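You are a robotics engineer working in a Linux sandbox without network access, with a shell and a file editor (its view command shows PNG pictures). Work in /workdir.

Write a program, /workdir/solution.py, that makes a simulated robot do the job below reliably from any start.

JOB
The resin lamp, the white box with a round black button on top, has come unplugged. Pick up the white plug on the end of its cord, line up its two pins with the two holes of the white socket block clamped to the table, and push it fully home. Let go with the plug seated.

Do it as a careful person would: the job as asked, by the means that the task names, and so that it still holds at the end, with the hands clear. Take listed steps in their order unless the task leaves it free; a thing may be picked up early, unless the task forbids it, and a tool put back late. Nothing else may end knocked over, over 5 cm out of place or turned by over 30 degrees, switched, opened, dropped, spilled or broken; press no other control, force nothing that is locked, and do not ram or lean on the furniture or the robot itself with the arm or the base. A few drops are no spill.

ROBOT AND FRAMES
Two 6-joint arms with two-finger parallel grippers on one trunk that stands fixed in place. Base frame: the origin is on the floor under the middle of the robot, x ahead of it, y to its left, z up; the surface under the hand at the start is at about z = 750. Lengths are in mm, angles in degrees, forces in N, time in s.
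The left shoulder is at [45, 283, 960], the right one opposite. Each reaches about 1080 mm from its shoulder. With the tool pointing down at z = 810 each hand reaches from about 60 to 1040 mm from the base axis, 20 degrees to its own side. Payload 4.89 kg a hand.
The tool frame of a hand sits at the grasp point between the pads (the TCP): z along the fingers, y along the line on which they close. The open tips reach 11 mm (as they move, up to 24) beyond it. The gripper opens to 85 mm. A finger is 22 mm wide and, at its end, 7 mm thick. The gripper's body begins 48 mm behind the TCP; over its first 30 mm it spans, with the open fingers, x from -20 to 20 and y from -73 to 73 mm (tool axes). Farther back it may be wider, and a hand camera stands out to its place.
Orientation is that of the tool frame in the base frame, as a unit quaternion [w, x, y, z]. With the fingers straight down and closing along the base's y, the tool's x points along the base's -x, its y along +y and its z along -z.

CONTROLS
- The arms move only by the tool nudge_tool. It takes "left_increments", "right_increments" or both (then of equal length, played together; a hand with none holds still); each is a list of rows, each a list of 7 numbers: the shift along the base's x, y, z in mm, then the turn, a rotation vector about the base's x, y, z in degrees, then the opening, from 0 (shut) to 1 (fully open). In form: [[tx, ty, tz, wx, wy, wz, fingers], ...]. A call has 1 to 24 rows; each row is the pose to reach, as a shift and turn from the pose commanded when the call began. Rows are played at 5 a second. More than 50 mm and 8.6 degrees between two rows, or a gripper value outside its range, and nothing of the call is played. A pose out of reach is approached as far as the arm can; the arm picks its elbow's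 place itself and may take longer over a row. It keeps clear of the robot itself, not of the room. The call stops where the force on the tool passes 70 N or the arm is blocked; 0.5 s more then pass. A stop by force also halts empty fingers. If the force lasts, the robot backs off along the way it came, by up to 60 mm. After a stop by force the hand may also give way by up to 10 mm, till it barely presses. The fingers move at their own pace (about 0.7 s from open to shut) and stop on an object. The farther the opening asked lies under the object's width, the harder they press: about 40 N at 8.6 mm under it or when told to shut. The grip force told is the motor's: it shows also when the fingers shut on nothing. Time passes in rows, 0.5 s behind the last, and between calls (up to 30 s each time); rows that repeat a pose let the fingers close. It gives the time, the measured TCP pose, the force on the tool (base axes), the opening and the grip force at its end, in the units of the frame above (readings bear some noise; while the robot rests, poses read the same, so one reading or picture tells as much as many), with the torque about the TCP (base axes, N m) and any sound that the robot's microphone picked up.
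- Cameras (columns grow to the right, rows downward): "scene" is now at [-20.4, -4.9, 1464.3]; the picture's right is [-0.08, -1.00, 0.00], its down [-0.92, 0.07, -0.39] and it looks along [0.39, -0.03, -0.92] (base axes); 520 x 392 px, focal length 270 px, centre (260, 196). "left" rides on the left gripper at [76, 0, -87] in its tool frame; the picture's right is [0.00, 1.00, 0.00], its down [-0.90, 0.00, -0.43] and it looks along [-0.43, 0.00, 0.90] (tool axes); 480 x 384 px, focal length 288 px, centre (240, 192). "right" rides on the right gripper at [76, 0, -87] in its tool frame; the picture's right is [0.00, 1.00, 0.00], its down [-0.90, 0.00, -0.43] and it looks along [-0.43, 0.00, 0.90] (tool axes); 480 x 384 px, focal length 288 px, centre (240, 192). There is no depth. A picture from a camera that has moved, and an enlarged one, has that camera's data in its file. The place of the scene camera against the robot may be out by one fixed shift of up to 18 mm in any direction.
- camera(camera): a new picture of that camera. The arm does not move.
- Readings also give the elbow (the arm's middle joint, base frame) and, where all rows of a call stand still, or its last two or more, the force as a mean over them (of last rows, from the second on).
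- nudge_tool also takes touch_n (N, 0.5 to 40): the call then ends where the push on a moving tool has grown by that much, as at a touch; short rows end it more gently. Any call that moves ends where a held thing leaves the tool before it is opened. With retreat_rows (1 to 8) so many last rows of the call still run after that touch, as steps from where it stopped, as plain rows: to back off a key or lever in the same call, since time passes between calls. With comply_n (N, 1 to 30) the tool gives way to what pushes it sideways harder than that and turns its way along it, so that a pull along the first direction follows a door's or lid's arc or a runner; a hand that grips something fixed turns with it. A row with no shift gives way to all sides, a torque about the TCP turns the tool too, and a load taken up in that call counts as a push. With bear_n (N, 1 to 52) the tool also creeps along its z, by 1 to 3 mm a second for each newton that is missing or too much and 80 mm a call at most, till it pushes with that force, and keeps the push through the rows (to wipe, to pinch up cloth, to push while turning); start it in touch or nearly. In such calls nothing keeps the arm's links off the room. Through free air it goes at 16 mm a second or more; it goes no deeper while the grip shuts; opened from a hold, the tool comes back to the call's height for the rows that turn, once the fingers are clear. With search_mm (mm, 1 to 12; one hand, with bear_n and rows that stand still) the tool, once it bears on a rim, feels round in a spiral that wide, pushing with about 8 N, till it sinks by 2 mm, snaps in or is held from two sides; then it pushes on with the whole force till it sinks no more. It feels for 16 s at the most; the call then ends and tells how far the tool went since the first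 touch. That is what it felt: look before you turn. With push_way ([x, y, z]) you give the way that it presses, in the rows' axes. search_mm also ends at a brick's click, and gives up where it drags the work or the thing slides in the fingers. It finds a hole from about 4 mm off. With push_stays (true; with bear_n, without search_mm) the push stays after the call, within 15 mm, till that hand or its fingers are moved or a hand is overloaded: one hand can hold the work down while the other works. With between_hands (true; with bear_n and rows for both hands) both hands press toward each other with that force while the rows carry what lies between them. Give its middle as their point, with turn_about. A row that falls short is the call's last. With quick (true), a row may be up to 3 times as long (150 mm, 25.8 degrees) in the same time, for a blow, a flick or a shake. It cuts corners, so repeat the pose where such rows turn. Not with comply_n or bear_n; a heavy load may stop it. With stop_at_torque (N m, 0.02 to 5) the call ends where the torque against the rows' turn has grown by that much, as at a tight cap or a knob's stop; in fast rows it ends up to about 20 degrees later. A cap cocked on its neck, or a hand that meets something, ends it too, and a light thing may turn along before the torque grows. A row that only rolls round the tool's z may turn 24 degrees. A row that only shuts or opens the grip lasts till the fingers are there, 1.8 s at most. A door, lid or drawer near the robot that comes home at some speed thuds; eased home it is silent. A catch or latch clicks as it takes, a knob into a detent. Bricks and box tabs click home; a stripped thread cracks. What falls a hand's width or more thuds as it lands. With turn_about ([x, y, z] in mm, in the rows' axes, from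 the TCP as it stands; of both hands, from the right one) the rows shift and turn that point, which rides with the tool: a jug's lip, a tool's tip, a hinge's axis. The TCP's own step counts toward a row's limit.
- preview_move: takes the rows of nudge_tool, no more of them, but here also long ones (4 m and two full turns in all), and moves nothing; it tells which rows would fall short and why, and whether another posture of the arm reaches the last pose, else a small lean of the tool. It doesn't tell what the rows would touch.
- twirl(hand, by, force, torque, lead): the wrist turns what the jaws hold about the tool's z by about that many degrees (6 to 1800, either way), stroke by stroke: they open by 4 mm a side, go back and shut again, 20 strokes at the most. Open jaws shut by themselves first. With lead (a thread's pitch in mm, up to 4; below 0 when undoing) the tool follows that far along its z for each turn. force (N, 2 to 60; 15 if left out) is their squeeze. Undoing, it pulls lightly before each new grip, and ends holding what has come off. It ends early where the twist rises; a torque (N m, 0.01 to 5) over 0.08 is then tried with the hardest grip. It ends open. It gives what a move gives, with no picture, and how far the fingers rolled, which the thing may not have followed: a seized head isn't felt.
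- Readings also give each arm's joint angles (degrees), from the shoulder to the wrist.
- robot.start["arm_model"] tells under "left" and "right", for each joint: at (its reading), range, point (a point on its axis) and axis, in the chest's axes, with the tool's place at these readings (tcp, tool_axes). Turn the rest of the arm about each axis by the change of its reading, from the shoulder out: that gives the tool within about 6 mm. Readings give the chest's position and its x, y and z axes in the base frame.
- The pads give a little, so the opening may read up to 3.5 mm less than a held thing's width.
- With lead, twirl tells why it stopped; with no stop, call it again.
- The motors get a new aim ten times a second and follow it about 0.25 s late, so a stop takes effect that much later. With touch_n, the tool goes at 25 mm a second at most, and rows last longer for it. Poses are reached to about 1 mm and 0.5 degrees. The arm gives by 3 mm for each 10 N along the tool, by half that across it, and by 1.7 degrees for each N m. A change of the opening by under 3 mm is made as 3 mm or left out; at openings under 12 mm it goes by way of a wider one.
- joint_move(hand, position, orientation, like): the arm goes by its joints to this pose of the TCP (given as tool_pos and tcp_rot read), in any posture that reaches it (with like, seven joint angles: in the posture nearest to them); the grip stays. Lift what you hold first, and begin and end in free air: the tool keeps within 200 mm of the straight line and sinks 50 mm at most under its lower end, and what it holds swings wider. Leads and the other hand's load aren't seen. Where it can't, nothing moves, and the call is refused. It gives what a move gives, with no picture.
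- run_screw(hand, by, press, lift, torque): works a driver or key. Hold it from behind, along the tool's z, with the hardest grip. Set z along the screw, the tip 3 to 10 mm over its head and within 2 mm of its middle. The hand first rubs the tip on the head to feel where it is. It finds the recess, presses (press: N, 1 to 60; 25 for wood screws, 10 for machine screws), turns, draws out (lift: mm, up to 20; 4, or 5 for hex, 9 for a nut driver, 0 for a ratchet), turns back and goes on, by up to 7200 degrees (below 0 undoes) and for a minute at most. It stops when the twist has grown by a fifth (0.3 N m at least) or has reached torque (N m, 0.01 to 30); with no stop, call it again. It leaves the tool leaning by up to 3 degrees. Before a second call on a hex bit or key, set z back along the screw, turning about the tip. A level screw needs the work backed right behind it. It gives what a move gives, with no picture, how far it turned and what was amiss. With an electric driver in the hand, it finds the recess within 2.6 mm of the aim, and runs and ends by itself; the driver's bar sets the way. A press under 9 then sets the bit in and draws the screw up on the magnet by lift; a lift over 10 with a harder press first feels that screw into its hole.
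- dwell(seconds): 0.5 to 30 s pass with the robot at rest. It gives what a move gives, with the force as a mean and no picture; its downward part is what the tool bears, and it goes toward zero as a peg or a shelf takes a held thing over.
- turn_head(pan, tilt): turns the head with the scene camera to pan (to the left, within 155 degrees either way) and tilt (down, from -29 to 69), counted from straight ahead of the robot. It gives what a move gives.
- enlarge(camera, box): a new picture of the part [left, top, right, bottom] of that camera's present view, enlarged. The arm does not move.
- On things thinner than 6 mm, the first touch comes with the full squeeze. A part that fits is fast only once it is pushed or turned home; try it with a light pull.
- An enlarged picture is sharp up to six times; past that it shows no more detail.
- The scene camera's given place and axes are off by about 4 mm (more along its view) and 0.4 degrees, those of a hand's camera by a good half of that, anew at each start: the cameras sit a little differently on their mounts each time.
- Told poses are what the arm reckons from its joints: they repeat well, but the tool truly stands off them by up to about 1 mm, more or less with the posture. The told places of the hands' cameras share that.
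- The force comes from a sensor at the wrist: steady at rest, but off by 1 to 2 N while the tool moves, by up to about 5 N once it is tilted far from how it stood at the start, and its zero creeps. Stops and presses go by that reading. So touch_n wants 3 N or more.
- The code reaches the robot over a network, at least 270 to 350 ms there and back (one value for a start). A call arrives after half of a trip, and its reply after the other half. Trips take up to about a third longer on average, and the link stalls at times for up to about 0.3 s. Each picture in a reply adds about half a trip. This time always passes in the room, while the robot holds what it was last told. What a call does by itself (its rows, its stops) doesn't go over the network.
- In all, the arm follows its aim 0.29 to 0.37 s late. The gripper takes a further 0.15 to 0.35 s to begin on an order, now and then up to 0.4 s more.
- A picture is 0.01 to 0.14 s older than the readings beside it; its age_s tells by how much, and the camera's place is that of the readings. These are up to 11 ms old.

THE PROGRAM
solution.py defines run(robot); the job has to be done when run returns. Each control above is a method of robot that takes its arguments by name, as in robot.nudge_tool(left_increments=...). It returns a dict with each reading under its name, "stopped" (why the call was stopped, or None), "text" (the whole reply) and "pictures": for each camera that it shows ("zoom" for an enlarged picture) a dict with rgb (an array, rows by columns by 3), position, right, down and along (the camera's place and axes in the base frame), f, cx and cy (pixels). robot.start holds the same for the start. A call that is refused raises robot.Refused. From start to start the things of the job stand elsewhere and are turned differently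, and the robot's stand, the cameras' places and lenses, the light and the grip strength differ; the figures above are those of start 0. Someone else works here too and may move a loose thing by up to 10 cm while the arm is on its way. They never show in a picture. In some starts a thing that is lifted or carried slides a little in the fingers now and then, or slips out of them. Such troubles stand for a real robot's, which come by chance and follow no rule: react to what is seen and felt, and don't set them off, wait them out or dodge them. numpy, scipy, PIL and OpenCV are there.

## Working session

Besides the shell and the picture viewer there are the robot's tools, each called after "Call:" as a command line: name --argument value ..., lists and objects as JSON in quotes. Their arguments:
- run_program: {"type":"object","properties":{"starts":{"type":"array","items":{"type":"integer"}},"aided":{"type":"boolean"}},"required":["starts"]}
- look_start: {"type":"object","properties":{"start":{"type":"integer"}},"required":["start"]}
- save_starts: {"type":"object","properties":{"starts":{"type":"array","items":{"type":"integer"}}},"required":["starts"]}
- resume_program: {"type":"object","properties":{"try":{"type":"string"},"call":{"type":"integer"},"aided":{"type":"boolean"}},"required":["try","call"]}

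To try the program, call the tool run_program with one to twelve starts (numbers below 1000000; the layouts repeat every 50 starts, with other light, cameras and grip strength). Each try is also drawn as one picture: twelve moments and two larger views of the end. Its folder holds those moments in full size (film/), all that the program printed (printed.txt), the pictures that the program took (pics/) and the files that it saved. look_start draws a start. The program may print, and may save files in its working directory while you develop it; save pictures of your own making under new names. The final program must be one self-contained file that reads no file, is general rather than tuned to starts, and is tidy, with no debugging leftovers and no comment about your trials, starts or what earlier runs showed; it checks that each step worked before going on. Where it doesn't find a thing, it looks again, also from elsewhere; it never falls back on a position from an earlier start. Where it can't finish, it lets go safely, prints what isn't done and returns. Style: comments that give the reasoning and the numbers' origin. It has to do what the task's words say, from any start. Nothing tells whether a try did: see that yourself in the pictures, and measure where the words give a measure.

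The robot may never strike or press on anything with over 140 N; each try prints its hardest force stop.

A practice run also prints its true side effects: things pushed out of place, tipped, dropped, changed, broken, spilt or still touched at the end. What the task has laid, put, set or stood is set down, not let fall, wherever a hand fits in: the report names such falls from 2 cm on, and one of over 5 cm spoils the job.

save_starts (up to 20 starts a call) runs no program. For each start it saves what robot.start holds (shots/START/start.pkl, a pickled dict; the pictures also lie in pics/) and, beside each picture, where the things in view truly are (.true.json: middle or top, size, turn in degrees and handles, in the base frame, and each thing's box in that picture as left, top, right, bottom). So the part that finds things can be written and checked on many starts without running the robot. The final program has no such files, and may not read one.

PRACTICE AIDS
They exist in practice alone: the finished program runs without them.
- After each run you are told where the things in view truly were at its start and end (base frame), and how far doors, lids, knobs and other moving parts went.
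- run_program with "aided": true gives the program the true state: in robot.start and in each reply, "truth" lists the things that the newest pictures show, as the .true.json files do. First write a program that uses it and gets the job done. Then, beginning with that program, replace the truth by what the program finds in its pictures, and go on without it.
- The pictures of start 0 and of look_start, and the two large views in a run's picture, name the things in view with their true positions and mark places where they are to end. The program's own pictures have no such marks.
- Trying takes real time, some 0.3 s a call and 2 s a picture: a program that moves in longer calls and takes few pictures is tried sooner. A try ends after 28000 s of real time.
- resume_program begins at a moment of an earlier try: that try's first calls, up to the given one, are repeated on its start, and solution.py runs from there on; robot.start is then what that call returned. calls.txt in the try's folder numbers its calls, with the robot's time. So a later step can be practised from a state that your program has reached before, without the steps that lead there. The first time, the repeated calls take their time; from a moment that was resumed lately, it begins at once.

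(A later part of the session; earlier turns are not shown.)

View /workdir/pics/a.png

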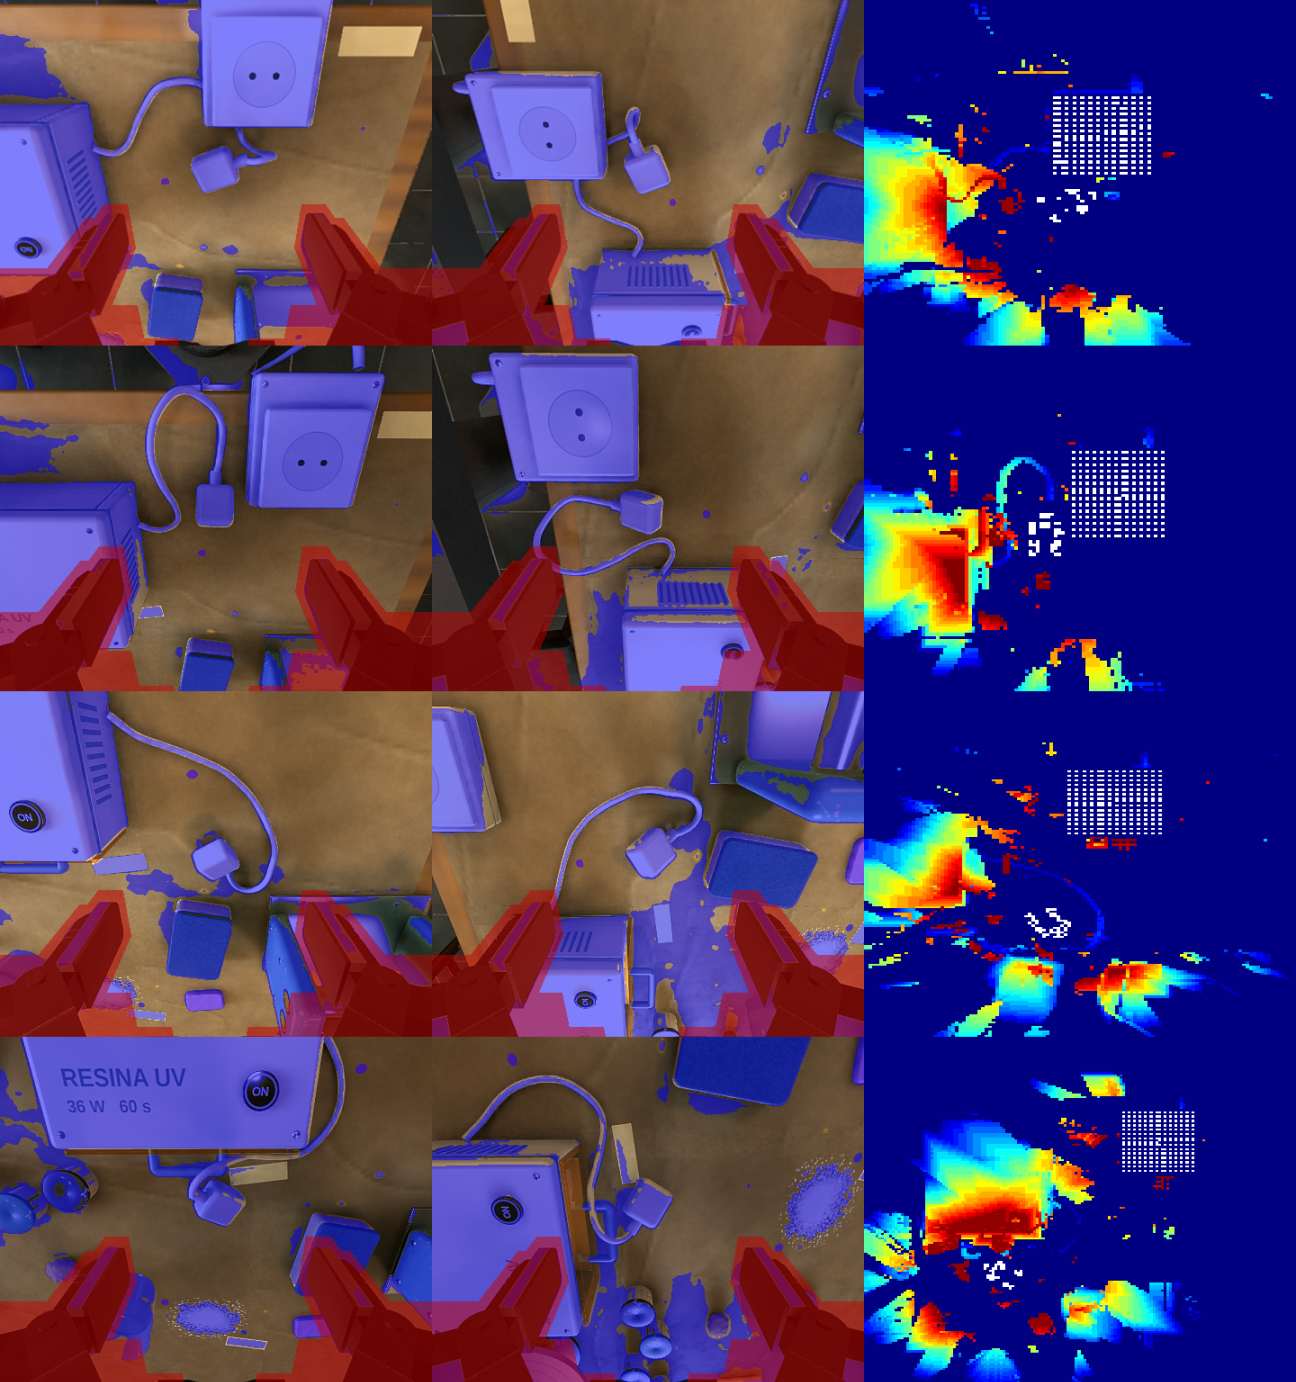

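```bash
cd /workdir && ls && cat src/a_head.py src/b_view.py
```

```text
dev
devlib.py
e1.py
e2.py
e3.py
e4.py
e5.py
mont.py
mt.py
pics
runs
shots
solution.py
src
start0
tab.py
v1.py
"""Plug the resin lamp's plug into the socket block.

The left hand finds the socket and the plug, picks the plug up, carries it low
over the table and pushes it home. The right hand is a second pair of eyes: it
looks at the plug and the holes from the side. Places are found by fitting the
things' outlines to the edges in the pictures. Lengths in mm, angles in degrees.
"""
import itertools
from collections import namedtuple

import cv2
import numpy as np
from scipy import ndimage
from scipy.spatial.transform import Rotation

X, Y, Z = np.eye(3)
TABLE_Z = 750.0                      # from the task sheet; refined by the socket's height

# The plug, measured in close-ups. Its frame lies in the middle of the body:
# x along the line of the pins, the cord leaves at -y, the pins point to -z.
BODY = np.array([18.0, 20.0, 12.0])  # half sizes
ROUNDING = 6.2
SLEEVE_RADIUS = 5.4                  # the strain relief round the cord
CORD_END = np.array([0.0, -34.0, 2.0])
PIN_X, PIN_RADIUS, PIN_LENGTH = 9.5, 2.4, 19.0

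# The socket, measured likewise. Its frame lies between the holes, on the face:
# y along the holes, x toward the block's short end, which faces the table.
RING_RADIUS, HOLE_RADIUS = 24.85, 2.86
FACE_HEIGHT = 43.0
SOCKET_BOXES = (((-41, -41, -43), (41, 41, 0)),      # face plate
                ((-65, -49, -43), (45, 49, -9)))     # block under it

# The hand camera in the tool frame (task sheet); columns: right, down, along.
CAMERA_PLACE = np.array([76.0, 0.0, -87.0])
CAMERA_AXES = np.array([[0, 1, 0], [-0.903, 0, -0.43], [-0.43, 0, 0.903]]).T
DOWN = np.diag([-1.0, 1.0, -1.0])    # fingers down, closing along the base's y


# ---------------------------------------------------------------- geometry

def turn(vector):
    """Rotation matrix (or matrices) of a rotation vector in degrees."""
    return Rotation.from_rotvec(vector, degrees=True).as_matrix()


def turn_vector(matrix):
    return Rotation.from_matrix(matrix).as_rotvec(degrees=True)


def unit(vectors):
    return vectors / np.maximum(np.linalg.norm(vectors, axis=-1, keepdims=True), 1e-9)


def heading(vector):
    return np.degrees(np.arctan2(vector[1], vector[0]))


def grid(*axes):
    """All combinations of the axes' values, one to a row."""
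    return np.stack(np.meshgrid(*axes, indexing="ij"), -1).reshape(-1, len(axes)).astype(float)


def circle(radius, count):
    angle = np.linspace(0, 2 * np.pi, count, endpoint=False)
    return radius * np.stack([np.cos(angle), np.sin(angle), 0 * angle], 1)


def box_points(low, high, step):
    """Points on the surface of a box, no farther apart than step."""
    points = grid(*[np.linspace(a, b, int(np.ceil((b - a) / step)) + 1) for a, b in zip(low, high)])
    return points[(np.isclose(points, low) | np.isclose(points, high)).any(1)]


class Pose(namedtuple("Pose", "p R")):
    """A frame: its place p and the matrix R of its axes."""

    def __call__(self, points):
        return np.asarray(points) @ self.R.T + self.p

    def __matmul__(self, other):
        return Pose(self(other.p), self.R @ other.R)

    def inverse(self):
        return Pose(-self.p @ self.R, self.R.T)

    def moved(self, shift, rotation=(0, 0, 0)):
        """Shifted, and turned about its own origin; both in the parent's axes."""
        return Pose(self.p + shift, turn(rotation) @ self.R)

    def gap(self, other):
        """Distance and angle to another pose."""
        return np.linalg.norm(self.p - other.p), np.linalg.norm(turn_vector(self.R @ other.R.T))


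def plug_parts():
    """The white, convex parts of the plug as clouds of corner points."""
    up, round_ = grid(*[np.linspace(0, np.pi / 2, 5)] * 2).T
    corner = np.stack([np.cos(round_) * np.cos(up), np.sin(round_) * np.cos(up), np.sin(up)], 1)
    body = np.concatenate([sign * (BODY - ROUNDING + ROUNDING * corner)
                           for sign in grid(*[(-1, 1)] * 3)])
    rim = circle(SLEEVE_RADIUS, 20)[:, [0, 2, 1]] + CORD_END
    return np.unique(body.round(3), axis=0), np.concatenate([rim, rim * [1, 0, 1] - BODY * Y])


BODY_POINTS, SLEEVE_POINTS = plug_parts()
PIN_POINTS = grid((-PIN_X, PIN_X), (0,), -BODY[2] - np.linspace(0, PIN_LENGTH, 6))
PIN_MIDDLE = -(BODY[2] + PIN_LENGTH) * Z      # midway between the two tips
PLUG_POINTS = np.concatenate([BODY_POINTS[::3], SLEEVE_POINTS[::2], PIN_POINTS])


# ---------------------------------------------------------------- pictures

class View:
    """One picture with its camera.

    mount is the camera's deviation from its told place, in its own axes (three
    shifts, three angles). Views of one camera share the array, so that a fit
    which improves it improves them all.
    """

    def __init__(self, picture, mount):
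        self.rgb = picture["rgb"]
        axes = np.stack([picture[name] for name in ("right", "down", "along")], 1)
        self.told = Pose(np.array(picture["position"], float), Rotation.from_matrix(axes).as_matrix())
        self.mount = mount
        self.f = picture["f"]
        self.centre = np.array([picture["cx"], picture["cy"]]) - 0.5    # of pixel middles
        self.size = np.array(self.rgb.shape[1::-1])
        # On a log scale an edge is as strong in shadow as in light.
        self.log = cv2.GaussianBlur(np.log(self.rgb.astype(np.float32) + 25), (0, 0), 0.9)
        self.grain = float(np.median(np.linalg.norm(self.log[:, 2:] - self.log[:, :-2], axis=2)))

    @property
    def camera(self):
        return self.told @ Pose(self.mount[:3], turn(self.mount[3:]))

    def project(self, points):
        camera = self.camera
        seen = (points - camera.p) @ camera.R
        return self.centre + self.f * seen[..., :2] / np.maximum(seen[..., 2:], 1.0)

    def scale(self, points):
        """Pixels per mm at these points."""
        camera = self.camera
        return self.f / ((points - camera.p) @ camera.R[:, 2])

    def shows(self, pixels, margin=0):
        return ((pixels >= margin) & (pixels <= self.size - 1 - margin)).all(-1)

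    def plan(self, image, centre, reach, step):
        """The image as seen from above on a level square; rows along x, columns along y."""
        line = np.arange(-reach, reach + step / 2, step)
        points = (grid(line, line, (0,)) + centre).reshape(len(line), len(line), 3)
        pixels = self.project(points)
        return sample(image, pixels), self.shows(pixels), points


def sample(image, pixels):
    return cv2.remap(image, pixels.astype(np.float32), None, cv2.INTER_LINEAR,
                     borderMode=cv2.BORDER_REPLICATE)


def disc_mean(image, inner, outer):
    """Mean of the image over a ring (radii in pixels) round each pixel."""
    line = np.arange(-int(outer), int(outer) + 1)
    radius = np.hypot(*np.meshgrid(line, line))
    kernel = ((radius >= inner) & (radius <= outer)).astype(np.float32)
    return cv2.filter2D(image.astype(np.float32), -1, kernel / kernel.sum(), borderType=cv2.BORDER_REPLICATE)


def peaks(score, spacing, count):
    """Indices of the highest local maxima, best first."""
    found = np.argwhere((score == ndimage.maximum_filter(score, spacing)) & (score > 0))
    return [tuple(i) for i in found[np.argsort(-score[tuple(found.T)])][:count]]


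def whiteness(view):
    """0 on the brown table, 1 on white plastic: they differ most in blue."""
    blue = view.log[..., 2]
    return np.clip((blue - np.percentile(blue, 45)) / 0.7, 0, 1).astype(np.float32)


def nearest_edges(view, pixels, normals, reach, line):
    """Search along each normal for an edge (or, with line, for a thin dark line).

    Returns its offset in pixels and a weight from 0 (only grain) to 1.
    """
    steps = np.arange(-reach - 2, reach + 3.0)
    across = normals[:, ::-1] * [1, -1]
    profile = sum(sample(view.log, (pixels + k * across)[:, None] + steps[:, None] * normals[:, None])
                  for k in (-2, 0, 2)) / 3
    if line:
        grey = ndimage.gaussian_filter1d(profile.sum(2), 1.2, axis=1)
        strength = 3 * np.maximum(grey[:, 2:] + grey[:, :-2] - 2 * grey[:, 1:-1], 0)
    else:
        strength = np.linalg.norm(profile[:, 2:] - profile[:, :-2], axis=2)
    before, here, after = strength[:, :-2], strength[:, 1:-1], strength[:, 2:]
    steps = steps[2:-2]
    floor = 3 * view.grain
    # Strength saturates, so that a faint edge nearby can beat a glaring one far off.
    merit = here / (here + floor) * ((here >= before) & (here >= after))
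    best = np.argmax(merit * np.exp(-0.5 * (steps / reach) ** 2), axis=1)
    before, here, after, merit = (a[np.arange(len(best)), best] for a in (before, here, after, merit))
    fraction = np.clip(0.5 * (before - after) / (before - 2 * here + after - 1e-9), -0.5, 0.5)
    return steps[best] + fraction, np.clip((merit - 0.2) / 0.4, 0, 1)


# Points of a model that should lie on edges, with their normals in the picture.
Outline = namedtuple("Outline", "points normals line")


def outline_of(view, pose, cloud, spacing):
    """Evenly spaced points on the silhouette of a convex part, and that polygon."""
    pixels = view.project(pose(cloud))
    hull = cv2.convexHull(pixels.astype(np.float32), returnPoints=False)[:, 0]
    ring = np.append(hull, hull[0])
    sides = np.diff(pixels[ring], axis=0)
    length = np.append(0, np.cumsum(np.linalg.norm(sides, axis=1)))
    at = np.arange(0.5 * spacing, length[-1], spacing)
    points = np.stack([np.interp(at, length, column) for column in cloud[ring].T], 1)
    normals = unit(sides[np.searchsorted(length, at) - 1])[:, ::-1] * [1, -1]
    return Outline(points, normals, False), pixels[hull]


def silhouette(view, points):
    return cv2.convexHull(view.project(points).astype(np.float32))[:, 0]


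def visible_part(view, pose, outline, covers):
    """The outline without its points outside the picture or in or near the covering polygons."""
    pixels = view.project(pose(outline.points))
    keep = view.shows(pixels, 4)
    for polygon in covers:
        inward = unit(np.roll(polygon, -1, 0) - polygon)[:, ::-1] * [-1, 1]
        keep &= (pixels @ inward.T - (polygon * inward).sum(1)).min(1) < -3
    return Outline(outline.points[keep], outline.normals[keep], outline.line)


def fit(outlines_of, pose, views, reaches, pose_spread, mount_spread=None):
    """Move a model until its outlines lie on the pictures' edges.

    reaches (mm) say how far each round searches. pose_spread is what is known
    beforehand (standard deviations of three shifts and three angles); with
    mount_spread the views' common camera mount is fitted too. Returns the pose
    and the share of the outline that lies on edges.
    """
    mount = views[0].mount
    first_pose, first_mount = pose, mount.copy()
    known = 1 / np.concatenate([pose_spread, () if mount_spread is None else mount_spread]) ** 2

    def changed(change):
        if mount_spread is not None:
            mount[:] = first_mount + change[6:]
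        return first_pose.moved(change[:3], change[3:6])

    change, support = np.zeros(len(known)), 0.0
    for reach in reaches:
        pose = changed(change)
        matches = []
        for view in views:
            scale = view.scale(pose.p)
            for outline in outlines_of(view, pose):
                if len(outline.points):
                    pixels = view.project(pose(outline.points))
                    offset, weight = nearest_edges(view, pixels, outline.normals,
                                                   max(2, round(reach * scale)), outline.line)
                    matches.append((view, outline, pixels + offset[:, None] * outline.normals, scale, weight))
        if not matches:
            return pose, 0.0

        def misses(change):
            pose = changed(change)
            return np.concatenate([((view.project(pose(outline.points)) - edge) * outline.normals).sum(1) / scale
                                   for view, outline, edge, scale, _ in matches])

        weight = np.concatenate([match[-1] for match in matches])
        miss = misses(change)
        slope = np.stack([(misses(change + 0.01 * e) - miss) / 0.01 for e in np.eye(len(change))], 1)
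        step = np.zeros(len(change))
        for width in (1, 0.5, 0.35, 0.25, 0.25):
            # Stray edges lose their say as the width shrinks. A true edge counts as good
            # to 0.3 mm: it is sharper than that, but neighbours share their errors.
            say = weight / (1 + ((miss + slope @ step) / (width * reach)) ** 2) ** 2 / 0.3 ** 2
            step = -np.linalg.solve(slope.T @ (slope * say[:, None]) + np.diag(known),
                                    slope.T @ (say * miss) + known * change)
        change = change + step
        support = float(np.mean(weight * (np.abs(miss + slope @ step) < 0.35)))
    return changed(change), support
```

```bash
cd /workdir && cat src/c_socket.py src/d_plug.py src/e_room.py
```

```text
# ---------------------------------------------------------------- the socket

def socket_outlines(covers=lambda view: ()):
    """The printed ring and the rims of the two holes, less what covers(view) hides."""
    def outlines(view, pose):
        found = []
        for points, line in ((circle(RING_RADIUS, 72), True),
                             (circle(HOLE_RADIUS, 16) + PIN_X * Y, False),
                             (circle(HOLE_RADIUS, 16) - PIN_X * Y, False)):
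            pixels = view.project(pose(points))
            normals = unit(np.roll(pixels, -1, 0) - np.roll(pixels, 1, 0))[:, ::-1] * [1, -1]
            found.append(visible_part(view, pose, Outline(points, normals, line), covers(view)))
        return found
    return outlines


def socket_candidates(view):
    """White patches of the block's size in a wide picture, likeliest first."""
    step = 4.0
    white, shown, points = view.plan(whiteness(view), [500, 0, TABLE_Z + FACE_HEIGHT], 700, step)
    white = white * shown
    score = disc_mean(white, 0, 40 / step) - disc_mean(white, 70 / step, 90 / step)
    return [points[i] for i in peaks(score, 15, 6) if score[i] > 0.25]


def find_face(view, guess, reach):
    """The socket's pose to about a millimetre from one close picture, or None."""
    step = 0.5
    grey, shown, points = view.plan(view.log.mean(2), guess, reach + 70, step)
    # How much darker each pixel is than its surroundings, for features up to 9 mm wide.
    dark = cv2.morphologyEx(grey, cv2.MORPH_BLACKHAT, np.ones((19, 19), np.uint8)) * shown
    thin = np.minimum(cv2.morphologyEx(grey, cv2.MORPH_BLACKHAT, np.ones((7, 7), np.uint8)) * shown, 0.08)
    r = RING_RADIUS / step
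    ring = disc_mean(thin, r - 1.5, r + 1.5) - np.maximum(disc_mean(thin, r + 4, r + 8),
                                                         disc_mean(thin, r - 8, r - 4))
    ring *= np.linalg.norm(points - guess, axis=2) <= reach
    hole = disc_mean(dark, 0, 2 / step)
    angles = np.arange(0, 180.0, 2)
    around = circle(PIN_X / step, 2 * len(angles))[:, :2]
    best, best_score = None, 0.0
    for index in peaks(ring, 9, 4):
        darkness = ndimage.map_coordinates(hole, (index + around).T, order=1).reshape(2, -1)
        # One hole is enough, as the cord may lie over the other.
        k = np.argmax(darkness.sum(0))
        score = ring[index] * darkness[:, k].sum()
        if ring[index] > 0.008 and darkness[:, k].max() > 0.4 and score > best_score:
            best, best_score = Pose(points[index], turn((angles[k] - 90) * Z)), score
    return best


def short_end_forward(face, views):
    """The socket's pose with x toward the block's short end: the long end is white 55 mm out."""
    strip = grid(np.linspace(50, 60, 4), np.linspace(-40, 40, 17), (-9,))
    poses = face, face.moved(np.zeros(3), 180 * Z)
    return min(poses, key=lambda pose: sum(sample(whiteness(view), view.project(pose(strip))[None]).mean()
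                                           for view in views))


# ---------------------------------------------------------------- the plug

EDGE_DIRECTIONS = 12


def plug_outlines(covers=lambda view: (), parts=(BODY_POINTS, SLEEVE_POINTS)):
    """The silhouette of the plug's parts, less what they hide of each other and what covers(view) hides."""
    def outlines(view, pose):
        found = [outline_of(view, pose, cloud, 1.5 * view.scale(pose.p)) for cloud in parts]
        return [visible_part(view, pose, outline,
                             [polygon for other, polygon in found if other is not outline] + list(covers(view)))
                for outline, _ in found]
    return outlines


def plug_candidates(view, socket):
    """White lumps of the plug's size in a wide picture from above, likeliest first."""
    step, reach = 3.0, 460.0         # the cord, about 300 mm long, starts 180 mm from the socket
    white = whiteness(view)
    for box in SOCKET_BOXES:
        cv2.fillConvexPoly(white, silhouette(view, socket(box_points(*box, 200))).astype(np.int32), 0)
    white, shown, points = view.plan(white, socket.p - 15 * Z, reach, step)
    white = white * shown
    # The darker half of the surroundings counts, since the lamp may be close by.
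    radius = np.hypot(*np.mgrid[-12:13, -12:13]) * step
    around = ndimage.percentile_filter(white, 55, footprint=np.abs(radius - 34) < step / 2)
    score = disc_mean(white, 0, 17 / step) - around - 0.5 * disc_mean(white, 28 / step, 40 / step)
    score[np.linalg.norm(points - socket.p, axis=2) > reach] = 0
    return [points[i] for i in peaks(score, 13, 8) if score[i] > 0.1]


def edge_maps(view, pixel):
    """For each edge direction, a map (one cell to pixel pixels) of how clear an edge lies nearby."""
    gx, gy = (cv2.Sobel(view.log, cv2.CV_32F, *order) / 4 for order in ((1, 0), (0, 1)))
    size = tuple((view.size / pixel).astype(int))
    spread = cv2.getStructuringElement(cv2.MORPH_ELLIPSE, (2 * int(pixel) + 1,) * 2)
    maps = []
    for cos, sin, _ in circle(1, 2 * EDGE_DIRECTIONS)[:EDGE_DIRECTIONS]:
        across = np.linalg.norm(cos * gx + sin * gy, axis=2)
        along = np.linalg.norm(cos * gy - sin * gx, axis=2)
        strength = np.maximum(across - 2 * along - 2 * view.grain, 0).astype(np.float32)
        clear = cv2.dilate(strength / (strength + 12 * view.grain), spread)
        small = cv2.GaussianBlur(cv2.resize(clear, size, interpolation=cv2.INTER_AREA), (0, 0), 1.0)
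        maps.append(np.pad(small, 1))
    return np.array(maps)


def body_edges(view, centre, turns):
    """For each of many turns of the body: points on the six straight edges of its silhouette.

    Returns their pixels relative to the centre's, their direction's number and their weight.
    """
    eye = (view.camera.p - centre) @ turns
    inner, along = BODY - ROUNDING, np.linspace(-0.9, 0.9, 4)
    points = []
    for axis, side in itertools.product(np.eye(3), (-1, 1)):
        touch = 0
        for _ in range(3):           # where the plane through the eye touches the rounded edge
            normal = side * unit(np.cross(axis, eye - touch))
            touch = np.sign(normal) * inner + ROUNDING * normal
        points.append(touch[:, None] + along[:, None] * inner * axis)
    pixels = view.project(np.einsum("nij,enkj->neki", turns, np.array(points)) + centre)
    side = pixels[:, :, -1] - pixels[:, :, 0]
    direction = np.round(np.arctan2(-side[..., 0], side[..., 1]) / np.pi * EDGE_DIRECTIONS).astype(int)
    length = np.linalg.norm(side, axis=2)
    return ((pixels - view.project(centre)).reshape(len(turns), -1, 2),
            np.repeat(direction % EDGE_DIRECTIONS, len(along), 1),
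            np.repeat(length / length.sum(1, keepdims=True), len(along), 1) / len(along))


def rough_poses(views, centres, turns, count):
    """Of all these places and turns of the body, the few distinct ones that match the edges best."""
    middle = centres.mean(0)
    score = np.zeros((len(centres), len(turns)))
    for view in views:
        pixel = 1.2 * view.scale(middle)
        maps = edge_maps(view, pixel)
        offsets, direction, weight = body_edges(view, middle, turns)
        for row, centre in zip(score, centres):
            at = (view.project(centre) + offsets * (view.scale(centre) / view.scale(middle))) / pixel + 1
            u, v = (np.clip(at[..., k].astype(int), 0, maps.shape[2 - k] - 1) for k in (0, 1))
            row += (maps[direction, v, u] * weight).sum(1)
    found = []
    for index in np.argsort(-score, axis=None)[:600]:
        i, j = np.unravel_index(index, score.shape)
        # The bare body looks the same after a half turn about any of its axes.
        if all(np.linalg.norm(centres[i] - pose.p) > 5 or np.abs((turns[j] * pose.R).sum(0)).min() < 0.95
               for pose in found):
            found.append(Pose(centres[i], turns[j]))
            if len(found) == count:
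                break
    return found


def all_turns(step):
    """The body's turns, about step degrees apart, without those that look alike."""
    turns = []
    for tilt in np.arange(0, 90.1, step):
        for way in circle(tilt, max(1, round(360 * np.sin(np.radians(tilt)) / step))):
            turns += [turn(way) @ turn(spin * Z) for spin in np.arange(0, 180, step)]
    return np.array(turns)


def white_middle(views, guess):
    """The place near the guess where the body's core is white, and its surroundings least so, in all views."""
    centres = guess + grid(np.arange(-24, 25, 2), np.arange(-24, 25, 2), np.arange(-20, 21, 4))
    score = 0
    for view in views:
        shrink = 1.5 * view.scale(guess)
        white = cv2.resize(whiteness(view), None, fx=1 / shrink, fy=1 / shrink, interpolation=cv2.INTER_AREA)
        lump = disc_mean(white, 0, 19 / 1.5) - 0.7 * disc_mean(white, 25 / 1.5, 31 / 1.5)
        score = score + ndimage.map_coordinates(lump, (view.project(centres) / shrink).T[::-1], order=1)
    return centres[np.argmax(score)]


FREE = [5, 5, 5, 15, 15, 15]         # spread of a pose that the pictures alone decide


def find_plug(views, guess, table_z):
    """The plug's pose from close pictures taken from several sides, and its support."""
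    body_only = plug_outlines(parts=(BODY_POINTS,))
    middle = white_middle(views, guess)
    steps = np.arange(-7.5, 8, 2.5)
    poses = rough_poses(views, middle + grid(steps, steps, (-6, -2, 2, 6)), all_turns(15), 5)
    body, _ = max((fit(body_only, pose, views, (4, 3, 2, 1.5, 0.8), FREE) for pose in poses), key=lambda f: f[1])
    # Only the sleeve, which sits off the middle, and the table, which the pins
    # cannot be under, tell the body's four look-alike turns apart.
    poses = [body] + [body @ Pose(np.zeros(3), turn(180 * axis)) for axis in (X, Y, Z)]
    poses = [pose for pose in poses if pose(PIN_POINTS)[:, 2].min() > table_z - 5] or poses
    fits = [fit(plug_outlines(), pose, views, (0.8, 0.6), FREE) for pose in poses]
    return max(fits, key=lambda f: f[1])


# ---------------------------------------------------------------- the hand and the room round it

def tip_reach(width):
    """How far the finger tips reach beyond the TCP: 11 mm open, 24.5 shut, on an arc between."""
    return 24.5 - 13.3 * (width / 85) ** 2.7


def finger_boxes(width):
    """Both fingers in the tool frame, measured in side views: pad, its back, knuckle, links."""
    y, tip = width / 2, tip_reach(width)
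    right = np.array([((-11, y, tip - 38), (11, y + 7, tip)),
                      ((-7.5, y + 7, tip - 44), (7.5, y + 13.5, tip - 6)),
                      ((-15, y - 4, tip - 58), (15, y + 33, tip - 43)),
                      ((-18, y / 2, -55), (18, min(y + 40, 75), tip - 58)),
                      ((-18, 10, -90), (18, 72, -55))])
    left = right.copy()
    left[:, :, 1] = -right[:, ::-1, 1]
    return [*right, *left]


HAND_BOXES = (((-18, -42, -97), (18, 42, -48)),          # palm
              ((58, -13, -112), (96, 13, -76)),          # camera
              ((-56, -15, -120), (-33, 15, -80)),        # cable box
              ((-42, -42, -200), (42, 42, -97)))         # body and wrist


def hand_points(width):
    """Points on the hand, dense on the fingers, which come closest to things."""
    boxes = [(box, 4 if box[1][2] > 0 else 12) for box in finger_boxes(width)]
    return np.concatenate([box_points(*box, step) for box, step in boxes + [(box, 20) for box in HAND_BOXES]])


def occupied_pixels(view):
    """For a hand picture with open fingers: where it shows a thing, and where it can tell at all.

    The table is brown, lit or shaded. A thing is whatever has another hue or is much paler.
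    """
    log = cv2.GaussianBlur(view.log, (0, 0), 1.0)
    warmth = log[..., 0] - log[..., 2]
    green = log[..., 1] - (log[..., 0] + log[..., 2]) / 2
    light = log.mean(2)
    told = np.ones(light.shape, np.uint8)
    tool = view.told @ Pose(CAMERA_PLACE, CAMERA_AXES).inverse()
    for box in finger_boxes(85):
        polygon = silhouette(view, tool(box_points(box[0] - 2, box[1] + 2, 200)))
        cv2.fillConvexPoly(told, polygon.astype(np.int32), 0)
    brown = (told > 0) & (warmth > np.percentile(warmth[told > 0], 40))
    table_warmth, table_green, table_light = (np.median(a[brown]) for a in (warmth, green, light))
    pale = (warmth < 0.72 * table_warmth) & (light > table_light - 0.25)
    coloured = (np.abs(green - table_green) > 0.13) & (light > table_light - 0.6)
    return pale | coloured | (light > table_light + 0.55), told > 0


class Room:
    """The table, the socket block and a height map of all else that stands near them."""

    STEP = 4.0

    def __init__(self, socket, views, plug):
        """Carves the map from the pictures: space is free where the table shows behind it."""
        self.socket = socket
        self.table_z = socket.p[2] - FACE_HEIGHT
        self.low = np.minimum(socket.p, plug.p)[:2] - 200
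        high = np.maximum(socket.p, plug.p)[:2] + 200
        axes = [np.arange(a, b, self.STEP) for a, b in zip(self.low, high)]
        levels = self.table_z + np.arange(8, 150, 6.0)
        cells = grid(*axes, levels).reshape(len(axes[0]), -1, 3)
        things = looks = 0
        for view in views:
            thing, told = occupied_pixels(view)
            pixels = view.project(cells)
            looked = view.shows(pixels) & (sample(told.astype(np.float32), pixels) > 0.5)
            things = things + (looked & (sample(thing.astype(np.float32), pixels) > 0.5))
            looks = looks + looked
        # One picture in five may be wrong: a shaded white side takes on the table's colour.
        solid = (looks >= 2) & (things >= 0.8 * looks)
        # The plug itself, and the block, which is known better, leave a blur above them. Cut both out.
        for low, high, frame in ((-BODY - [5, 19, 5], BODY + 5, plug), (*np.array(SOCKET_BOXES[1]), socket)):
            corners = frame(box_points(low, high, 200))[:, :2]
            footprint = cv2.convexHull(((corners - self.low) / self.STEP).round().astype(np.int32)[:, ::-1].copy())
            cut = cv2.fillConvexPoly(np.zeros([len(a) for a in axes], np.uint8), footprint, 1)
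            solid = solid.reshape(*cut.shape, -1) & ~ndimage.binary_dilation(cut)[..., None]
        self.heights = np.max(np.where(solid, levels + 3, self.table_z), 2)
        # Without what is as thin as the cord, which gives way.
        self.bulk = ndimage.grey_opening(self.heights, (4, 4))

    def height(self, heights, points):
        cells = ((points[..., :2] - self.low) / self.STEP).round().astype(int)
        return heights[tuple(np.clip(cells[..., k], 0, heights.shape[k] - 1) for k in (0, 1))]

    def clearance(self, points):
        """Distance of each point from the table and the socket block; below zero inside."""
        local = self.socket.inverse()(points)
        distance = local[..., 2] + FACE_HEIGHT
        for low, high in SOCKET_BOXES:
            outside = np.maximum(low - local, local - high)
            distance = np.minimum(distance, np.linalg.norm(np.maximum(outside, 0), axis=-1)
                                  + np.minimum(outside.max(-1), 0))
        return distance
```

```bash
cd /workdir && cat devlib.py dev/common.py dev/t_room.py dev/t_plug.py dev/t_socket.py; cat e5.py; ls runs
```

```text
import numpy as np, pickle
from scipy.spatial.transform import Rotation as Rot
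def q2R(q): return Rot.from_quat([q[1],q[2],q[3],q[0]]).as_matrix()
DOWN=np.array([[-1,0,0],[0,1,0],[0,0,-1.]])
def Rz(a): return Rot.from_euler('z',a,degrees=True).as_matrix()
def Rx(a): return Rot.from_euler('x',a,degrees=True).as_matrix()
def Ry(a): return Rot.from_euler('y',a,degrees=True).as_matrix()
class Dev:
    def __init__(s,robot):
        s.r=robot; st=robot.start; s.log=[]
        s.cur={h:[np.array(st[h+'_tool_pos']),q2R(st[h+'_tcp_rot']),min(1,st[h+'_gripper_width']/85)] for h in('left','right')}
        s.last=st; s.mv=st
    def T(s,name):
        for r in [s.last]+s.log[::-1]+[s.r.start]:
            for t in r.get('truth',[]):
                if t['name']==name: return t
    def rep(s,r,h):
        print(r['clock'],h[0],r[h+'_tool_pos'],r[h+'_ft_force'],r[h+'_wrist_torque'],r[h+'_gripper_width'],r[h+'_gripper_force'],r['stopped'],[l for l in r['text'].split('\n') if not l.startswith(('left','right','chest','head','clock'))])
    def go(s,h,p=None,R=None,g=None,step=45,hold=0,**kw):
        p0,R0,g0=s.cur[h]
        p=p0 if p is None else np.array(p,float); R=R0 if R is None else R; g=g0 if g is None else g
        d=p-p0; w=Rot.from_matrix(R@R0.T).as_rotvec(degrees=True)
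        n=int(max(np.linalg.norm(d)/step,np.linalg.norm(w)/8))+1
        rows=[[*(d*i/n),*(w*i/n),g] for i in range(1,n+1)]
        rows+=rows[-1:]*hold
        r=s.r.nudge_tool(**{h+'_increments':[[float(v) for v in x] for x in rows]},**kw)
        s.cur[h]=[p,R,g]
        if r['stopped'] or kw: s.cur[h]=[np.array(r[h+'_tool_pos']),q2R(r[h+'_tcp_rot']),g]
        s.rep(r,h); s.last=r; s.mv=r
        return r
    def cam(s,c):
        r=s.r.camera(camera=c); s.log.append(r); s.last=r; s.pic={c:r['pictures'][c]}; return r['pictures'][c]
    def zoom(s,c,P,half):
        r=s.mv
        if c=='scene': pic=s.cam(c)
        else:
            R=q2R(r[c+'_tcp_rot']); p=np.array(r[c+'_tool_pos'])
            pic=dict(position=p+R@[76,0,-87],right=R@[0,1,0],down=R@[-.903,0,-.43],along=R@[-.43,0,.903],f=288,cx=240,cy=192)
        d=np.array(P)-pic['position']; z=d@pic['along']
        u=pic['cx']+pic['f']*(d@pic['right'])/z; v=pic['cy']+pic['f']*(d@pic['down'])/z
        hw=max(40,pic['f']*half/z); hh=hw*.8
        u=np.clip(u,hw,2*pic['cx']-hw); v=np.clip(v,hh,2*pic['cy']-hh)
        r=s.r.enlarge(camera=c,box=[int(u-hw),int(v-hh),int(u+hw),int(v+hh)]); s.log.append(r); s.last=r
        return r['pictures']['zoom']
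    def save(s): pickle.dump(s.log,open('log.pkl','wb'))
def look_pose(P,dirn,dist,right):
    """tool pose whose camera looks along dirn at P"""
    a=np.array(dirn,float);a/=np.linalg.norm(a); r=np.array(right,float); r-=a*(r@a); r/=np.linalg.norm(r); d=np.cross(a,r)
    C=np.array([[0,1,0],[-.903,0,-.43],[-.43,0,.903]]).T
    R=np.stack([r,d,a],1)@np.linalg.inv(C); R=Rot.from_matrix(R).as_matrix()
    return np.array(P)-a*dist-R@[76,0,-87],R
import pickle,json,time,glob,sys
exec(''.join(open(f).read() for f in sorted(glob.glob('src/*.py'))))
np.set_printoptions(precision=2,suppress=True,linewidth=170)
def draw_plug(v,pose,fx=1,outl=None):
    im=cv2.resize(v.rgb,None,fx=fx,fy=fx,interpolation=cv2.INTER_CUBIC)
    for o in (outl or plug_outlines())(v,pose):
        for q in v.project(pose(o.points)): cv2.circle(im,tuple(int(a) for a in np.round(((q+.5)*fx-.5)*16)),20,(255,0,0),-1,cv2.LINE_AA,4)
    if outl is None:
      for q in v.project(pose(PIN_POINTS)): cv2.circle(im,tuple(int(a) for a in np.round(q*fx)),2,(0,255,0),-1)
    return im
def show(ims,cols,name='pics/a.png',fx=1):
    ims=[cv2.resize(i,ims[0].shape[1::-1]) for i in ims]
    while len(ims)%cols: ims.append(ims[0]*0)
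    M=np.vstack([np.hstack(ims[i:i+cols]) for i in range(0,len(ims),cols)])
    cv2.imwrite(name,cv2.resize(M,None,fx=fx,fy=fx,interpolation=cv2.INTER_AREA)[:,:,::-1])
def survey(s):
    L=pickle.load(open(f'runs/007_start{s}/log.pkl','rb'))
    T={t['name']:t for t in L[0]['truth']}; m=np.zeros(6)
    zz=[View(r['pictures']['zoom'],m) for r in L[1:] if 'zoom' in r['pictures']]
    full=[View(r['pictures']['left'],m) for r in L[1:] if 'left' in r['pictures']]
    S=np.array(T['socket']['centre'])+[0,0,11]
    P,sup=fit(socket_outlines(),Pose(S,np.eye(3)),zz[5:],[5,4,2.5,1.5,.8,.8],[5,5,1.5,.01,.01,5],[1.5]*3+[.2]*3)
    return L,T,zz,full,P
exec(open('dev/common.py').read())
ims=[]
for s in [1,5,19,24]:
    L,T,zz,full,S=survey(s); t=T['resin lamp plug']
    pose,sup=find_plug(zz[1:5],np.array([*t['centre'][:2],775]),750)
    print(s,[[round(np.linalg.norm((p-t['centre'])[:2])) for p in plug_candidates(v,S)[:3]] for v in full[:4]])
    t0=time.time(); room=Room(S,full,pose); print(time.time()-t0)
    for v in (full[1],full[2]):
        th,told=occupied_pixels(v); im=v.rgb.copy(); im[th]=im[th]*.5+[0,0,127]; im[~told]=im[~told]*.5+[100,0,0]; ims.append(im)
    for H in (room.heights,):
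        h=cv2.applyColorMap(np.clip((H-750)/150*255,0,255).astype(np.uint8),cv2.COLORMAP_JET)[:,:,::-1].copy()
        for P in (pose(PLUG_POINTS),S(box_points(*SOCKET_BOXES[1],8))):
            c=((P[:,:2]-room.low)/4).round().astype(int); h[c[:,0],c[:,1]]=255
        ims.append(cv2.resize(h,(480,384),interpolation=cv2.INTER_NEAREST))
show(ims,3,fx=.9)
exec(open('dev/common.py').read())
for s in range(30):
    d=pickle.load(open(f'shots/{s}/start.pkl','rb'))
    T={t['name']:t for t in json.load(open(f'shots/{s}/pics/000_scene.true.json'))['things']}
    vs=[View(d['pictures'][c],np.zeros(6)) for c in ('scene','left','right')]
    c=plug_candidates(vs,Pose(np.array(T['socket']['centre'])+[0,0,11],np.eye(3)))
    print(s,[round(np.linalg.norm((p-T['resin lamp plug']['centre'])[:2])) for p in c[:4]],end='; ')
print()
rng=np.random.default_rng(0)
for s in [1,4,5,13,18,19,24,26]:
    L,T,zz,full,S=survey(s); t=T['resin lamp plug']
    t0=time.time()
    pose,sup=find_plug(zz[1:5],np.array([*t['centre'][:2],775])+rng.uniform(-12,12,3)*[1,1,0],750)
    print(s,pose([0,0,-9.5])-t['centre'],round(heading(pose.R[:,0])),t['yaw'],np.degrees(np.arccos(pose.R[2,2])).round(1),t['tilt'],round(sup,2),round(time.time()-t0,1))
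import pickle,json,time,glob
exec(open('src/a_head.py').read()+open('src/b_view.py').read()+open('src/c_socket.py').read())
np.set_printoptions(precision=2,suppress=True,linewidth=170)
for s in range(30):
    d=pickle.load(open(f'shots/{s}/start.pkl','rb'))
    T={t['name']:t for t in json.load(open(f'shots/{s}/pics/000_scene.true.json'))['things']}
    v=View(d['pictures']['scene'],np.zeros(6)); c=socket_candidates(v)
    e=[round(np.linalg.norm((p-T['socket']['centre'])[:2])) for p in c]
    print(s,e,end='; ')
print()
for s in [1,4,5,13,18,19,24,26]:
    L=pickle.load(open(f'runs/007_start{s}/log.pkl','rb'))
    T={t['name']:t for t in L[0]['truth']}; m=np.zeros(6)
    zz=[View(r['pictures']['zoom'],m) for r in L[1:] if 'zoom' in r['pictures']]
    full=[View(r['pictures']['left'],m) for r in L[1:] if 'left' in r['pictures']]
    S=np.array(T['socket']['centre'])+[0,0,11]
    t0=time.time()
    f=[find_face(v,S+[10,-8,0],30) for v in zz[:1]+zz[5:]]
    print(s,[None if a is None else ((a.p-S)[:2].round(1).tolist(),round(heading(a.R[:,0]))) for a in f])
    P=short_end_forward(f[1],full[4:])
    P,sup=fit(socket_outlines(),P,zz[5:],[5,4,2.5,1.5,.8,.8],[5,5,1.5,.01,.01,5],[1.5]*3+[.2]*3)
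    print('    ',P.p-S,turn_vector(P.R),m,round(sup,2),round(time.time()-t0,1),zz[5].grain)
def run(robot):
    d=Dev(robot)
    H=np.array([480,120,1000.])
    p,Rr=look_pose(H+[0,0,50],[0.0,1,0],380,[-1,0,0])
    d.go('left',H,Rz(90)@DOWN)
    d.go('right',[p[0],p[1]-50,1100],Rz(90)@DOWN)
    d.go('right',p,Rr)
    for g in (1,.7,.55,.42,.25,0):
        r=d.go('left',g=g); d.zoom('right',H+[0,0,50],130); d.log[-1]['mv']=r
    r=d.go('left',H,DOWN,.55); d.zoom('right',H+[0,0,50],130); d.log[-1]['mv']=r
    d.cam('right'); d.log[-1]['mv']=r
    print(r['text'])
    d.save()
002_start1
004_start0
005_start0
006_start0
007_start1
007_start13
007_start18
007_start19
007_start24
007_start26
007_start4
007_start5
008_start0
009_start0
```

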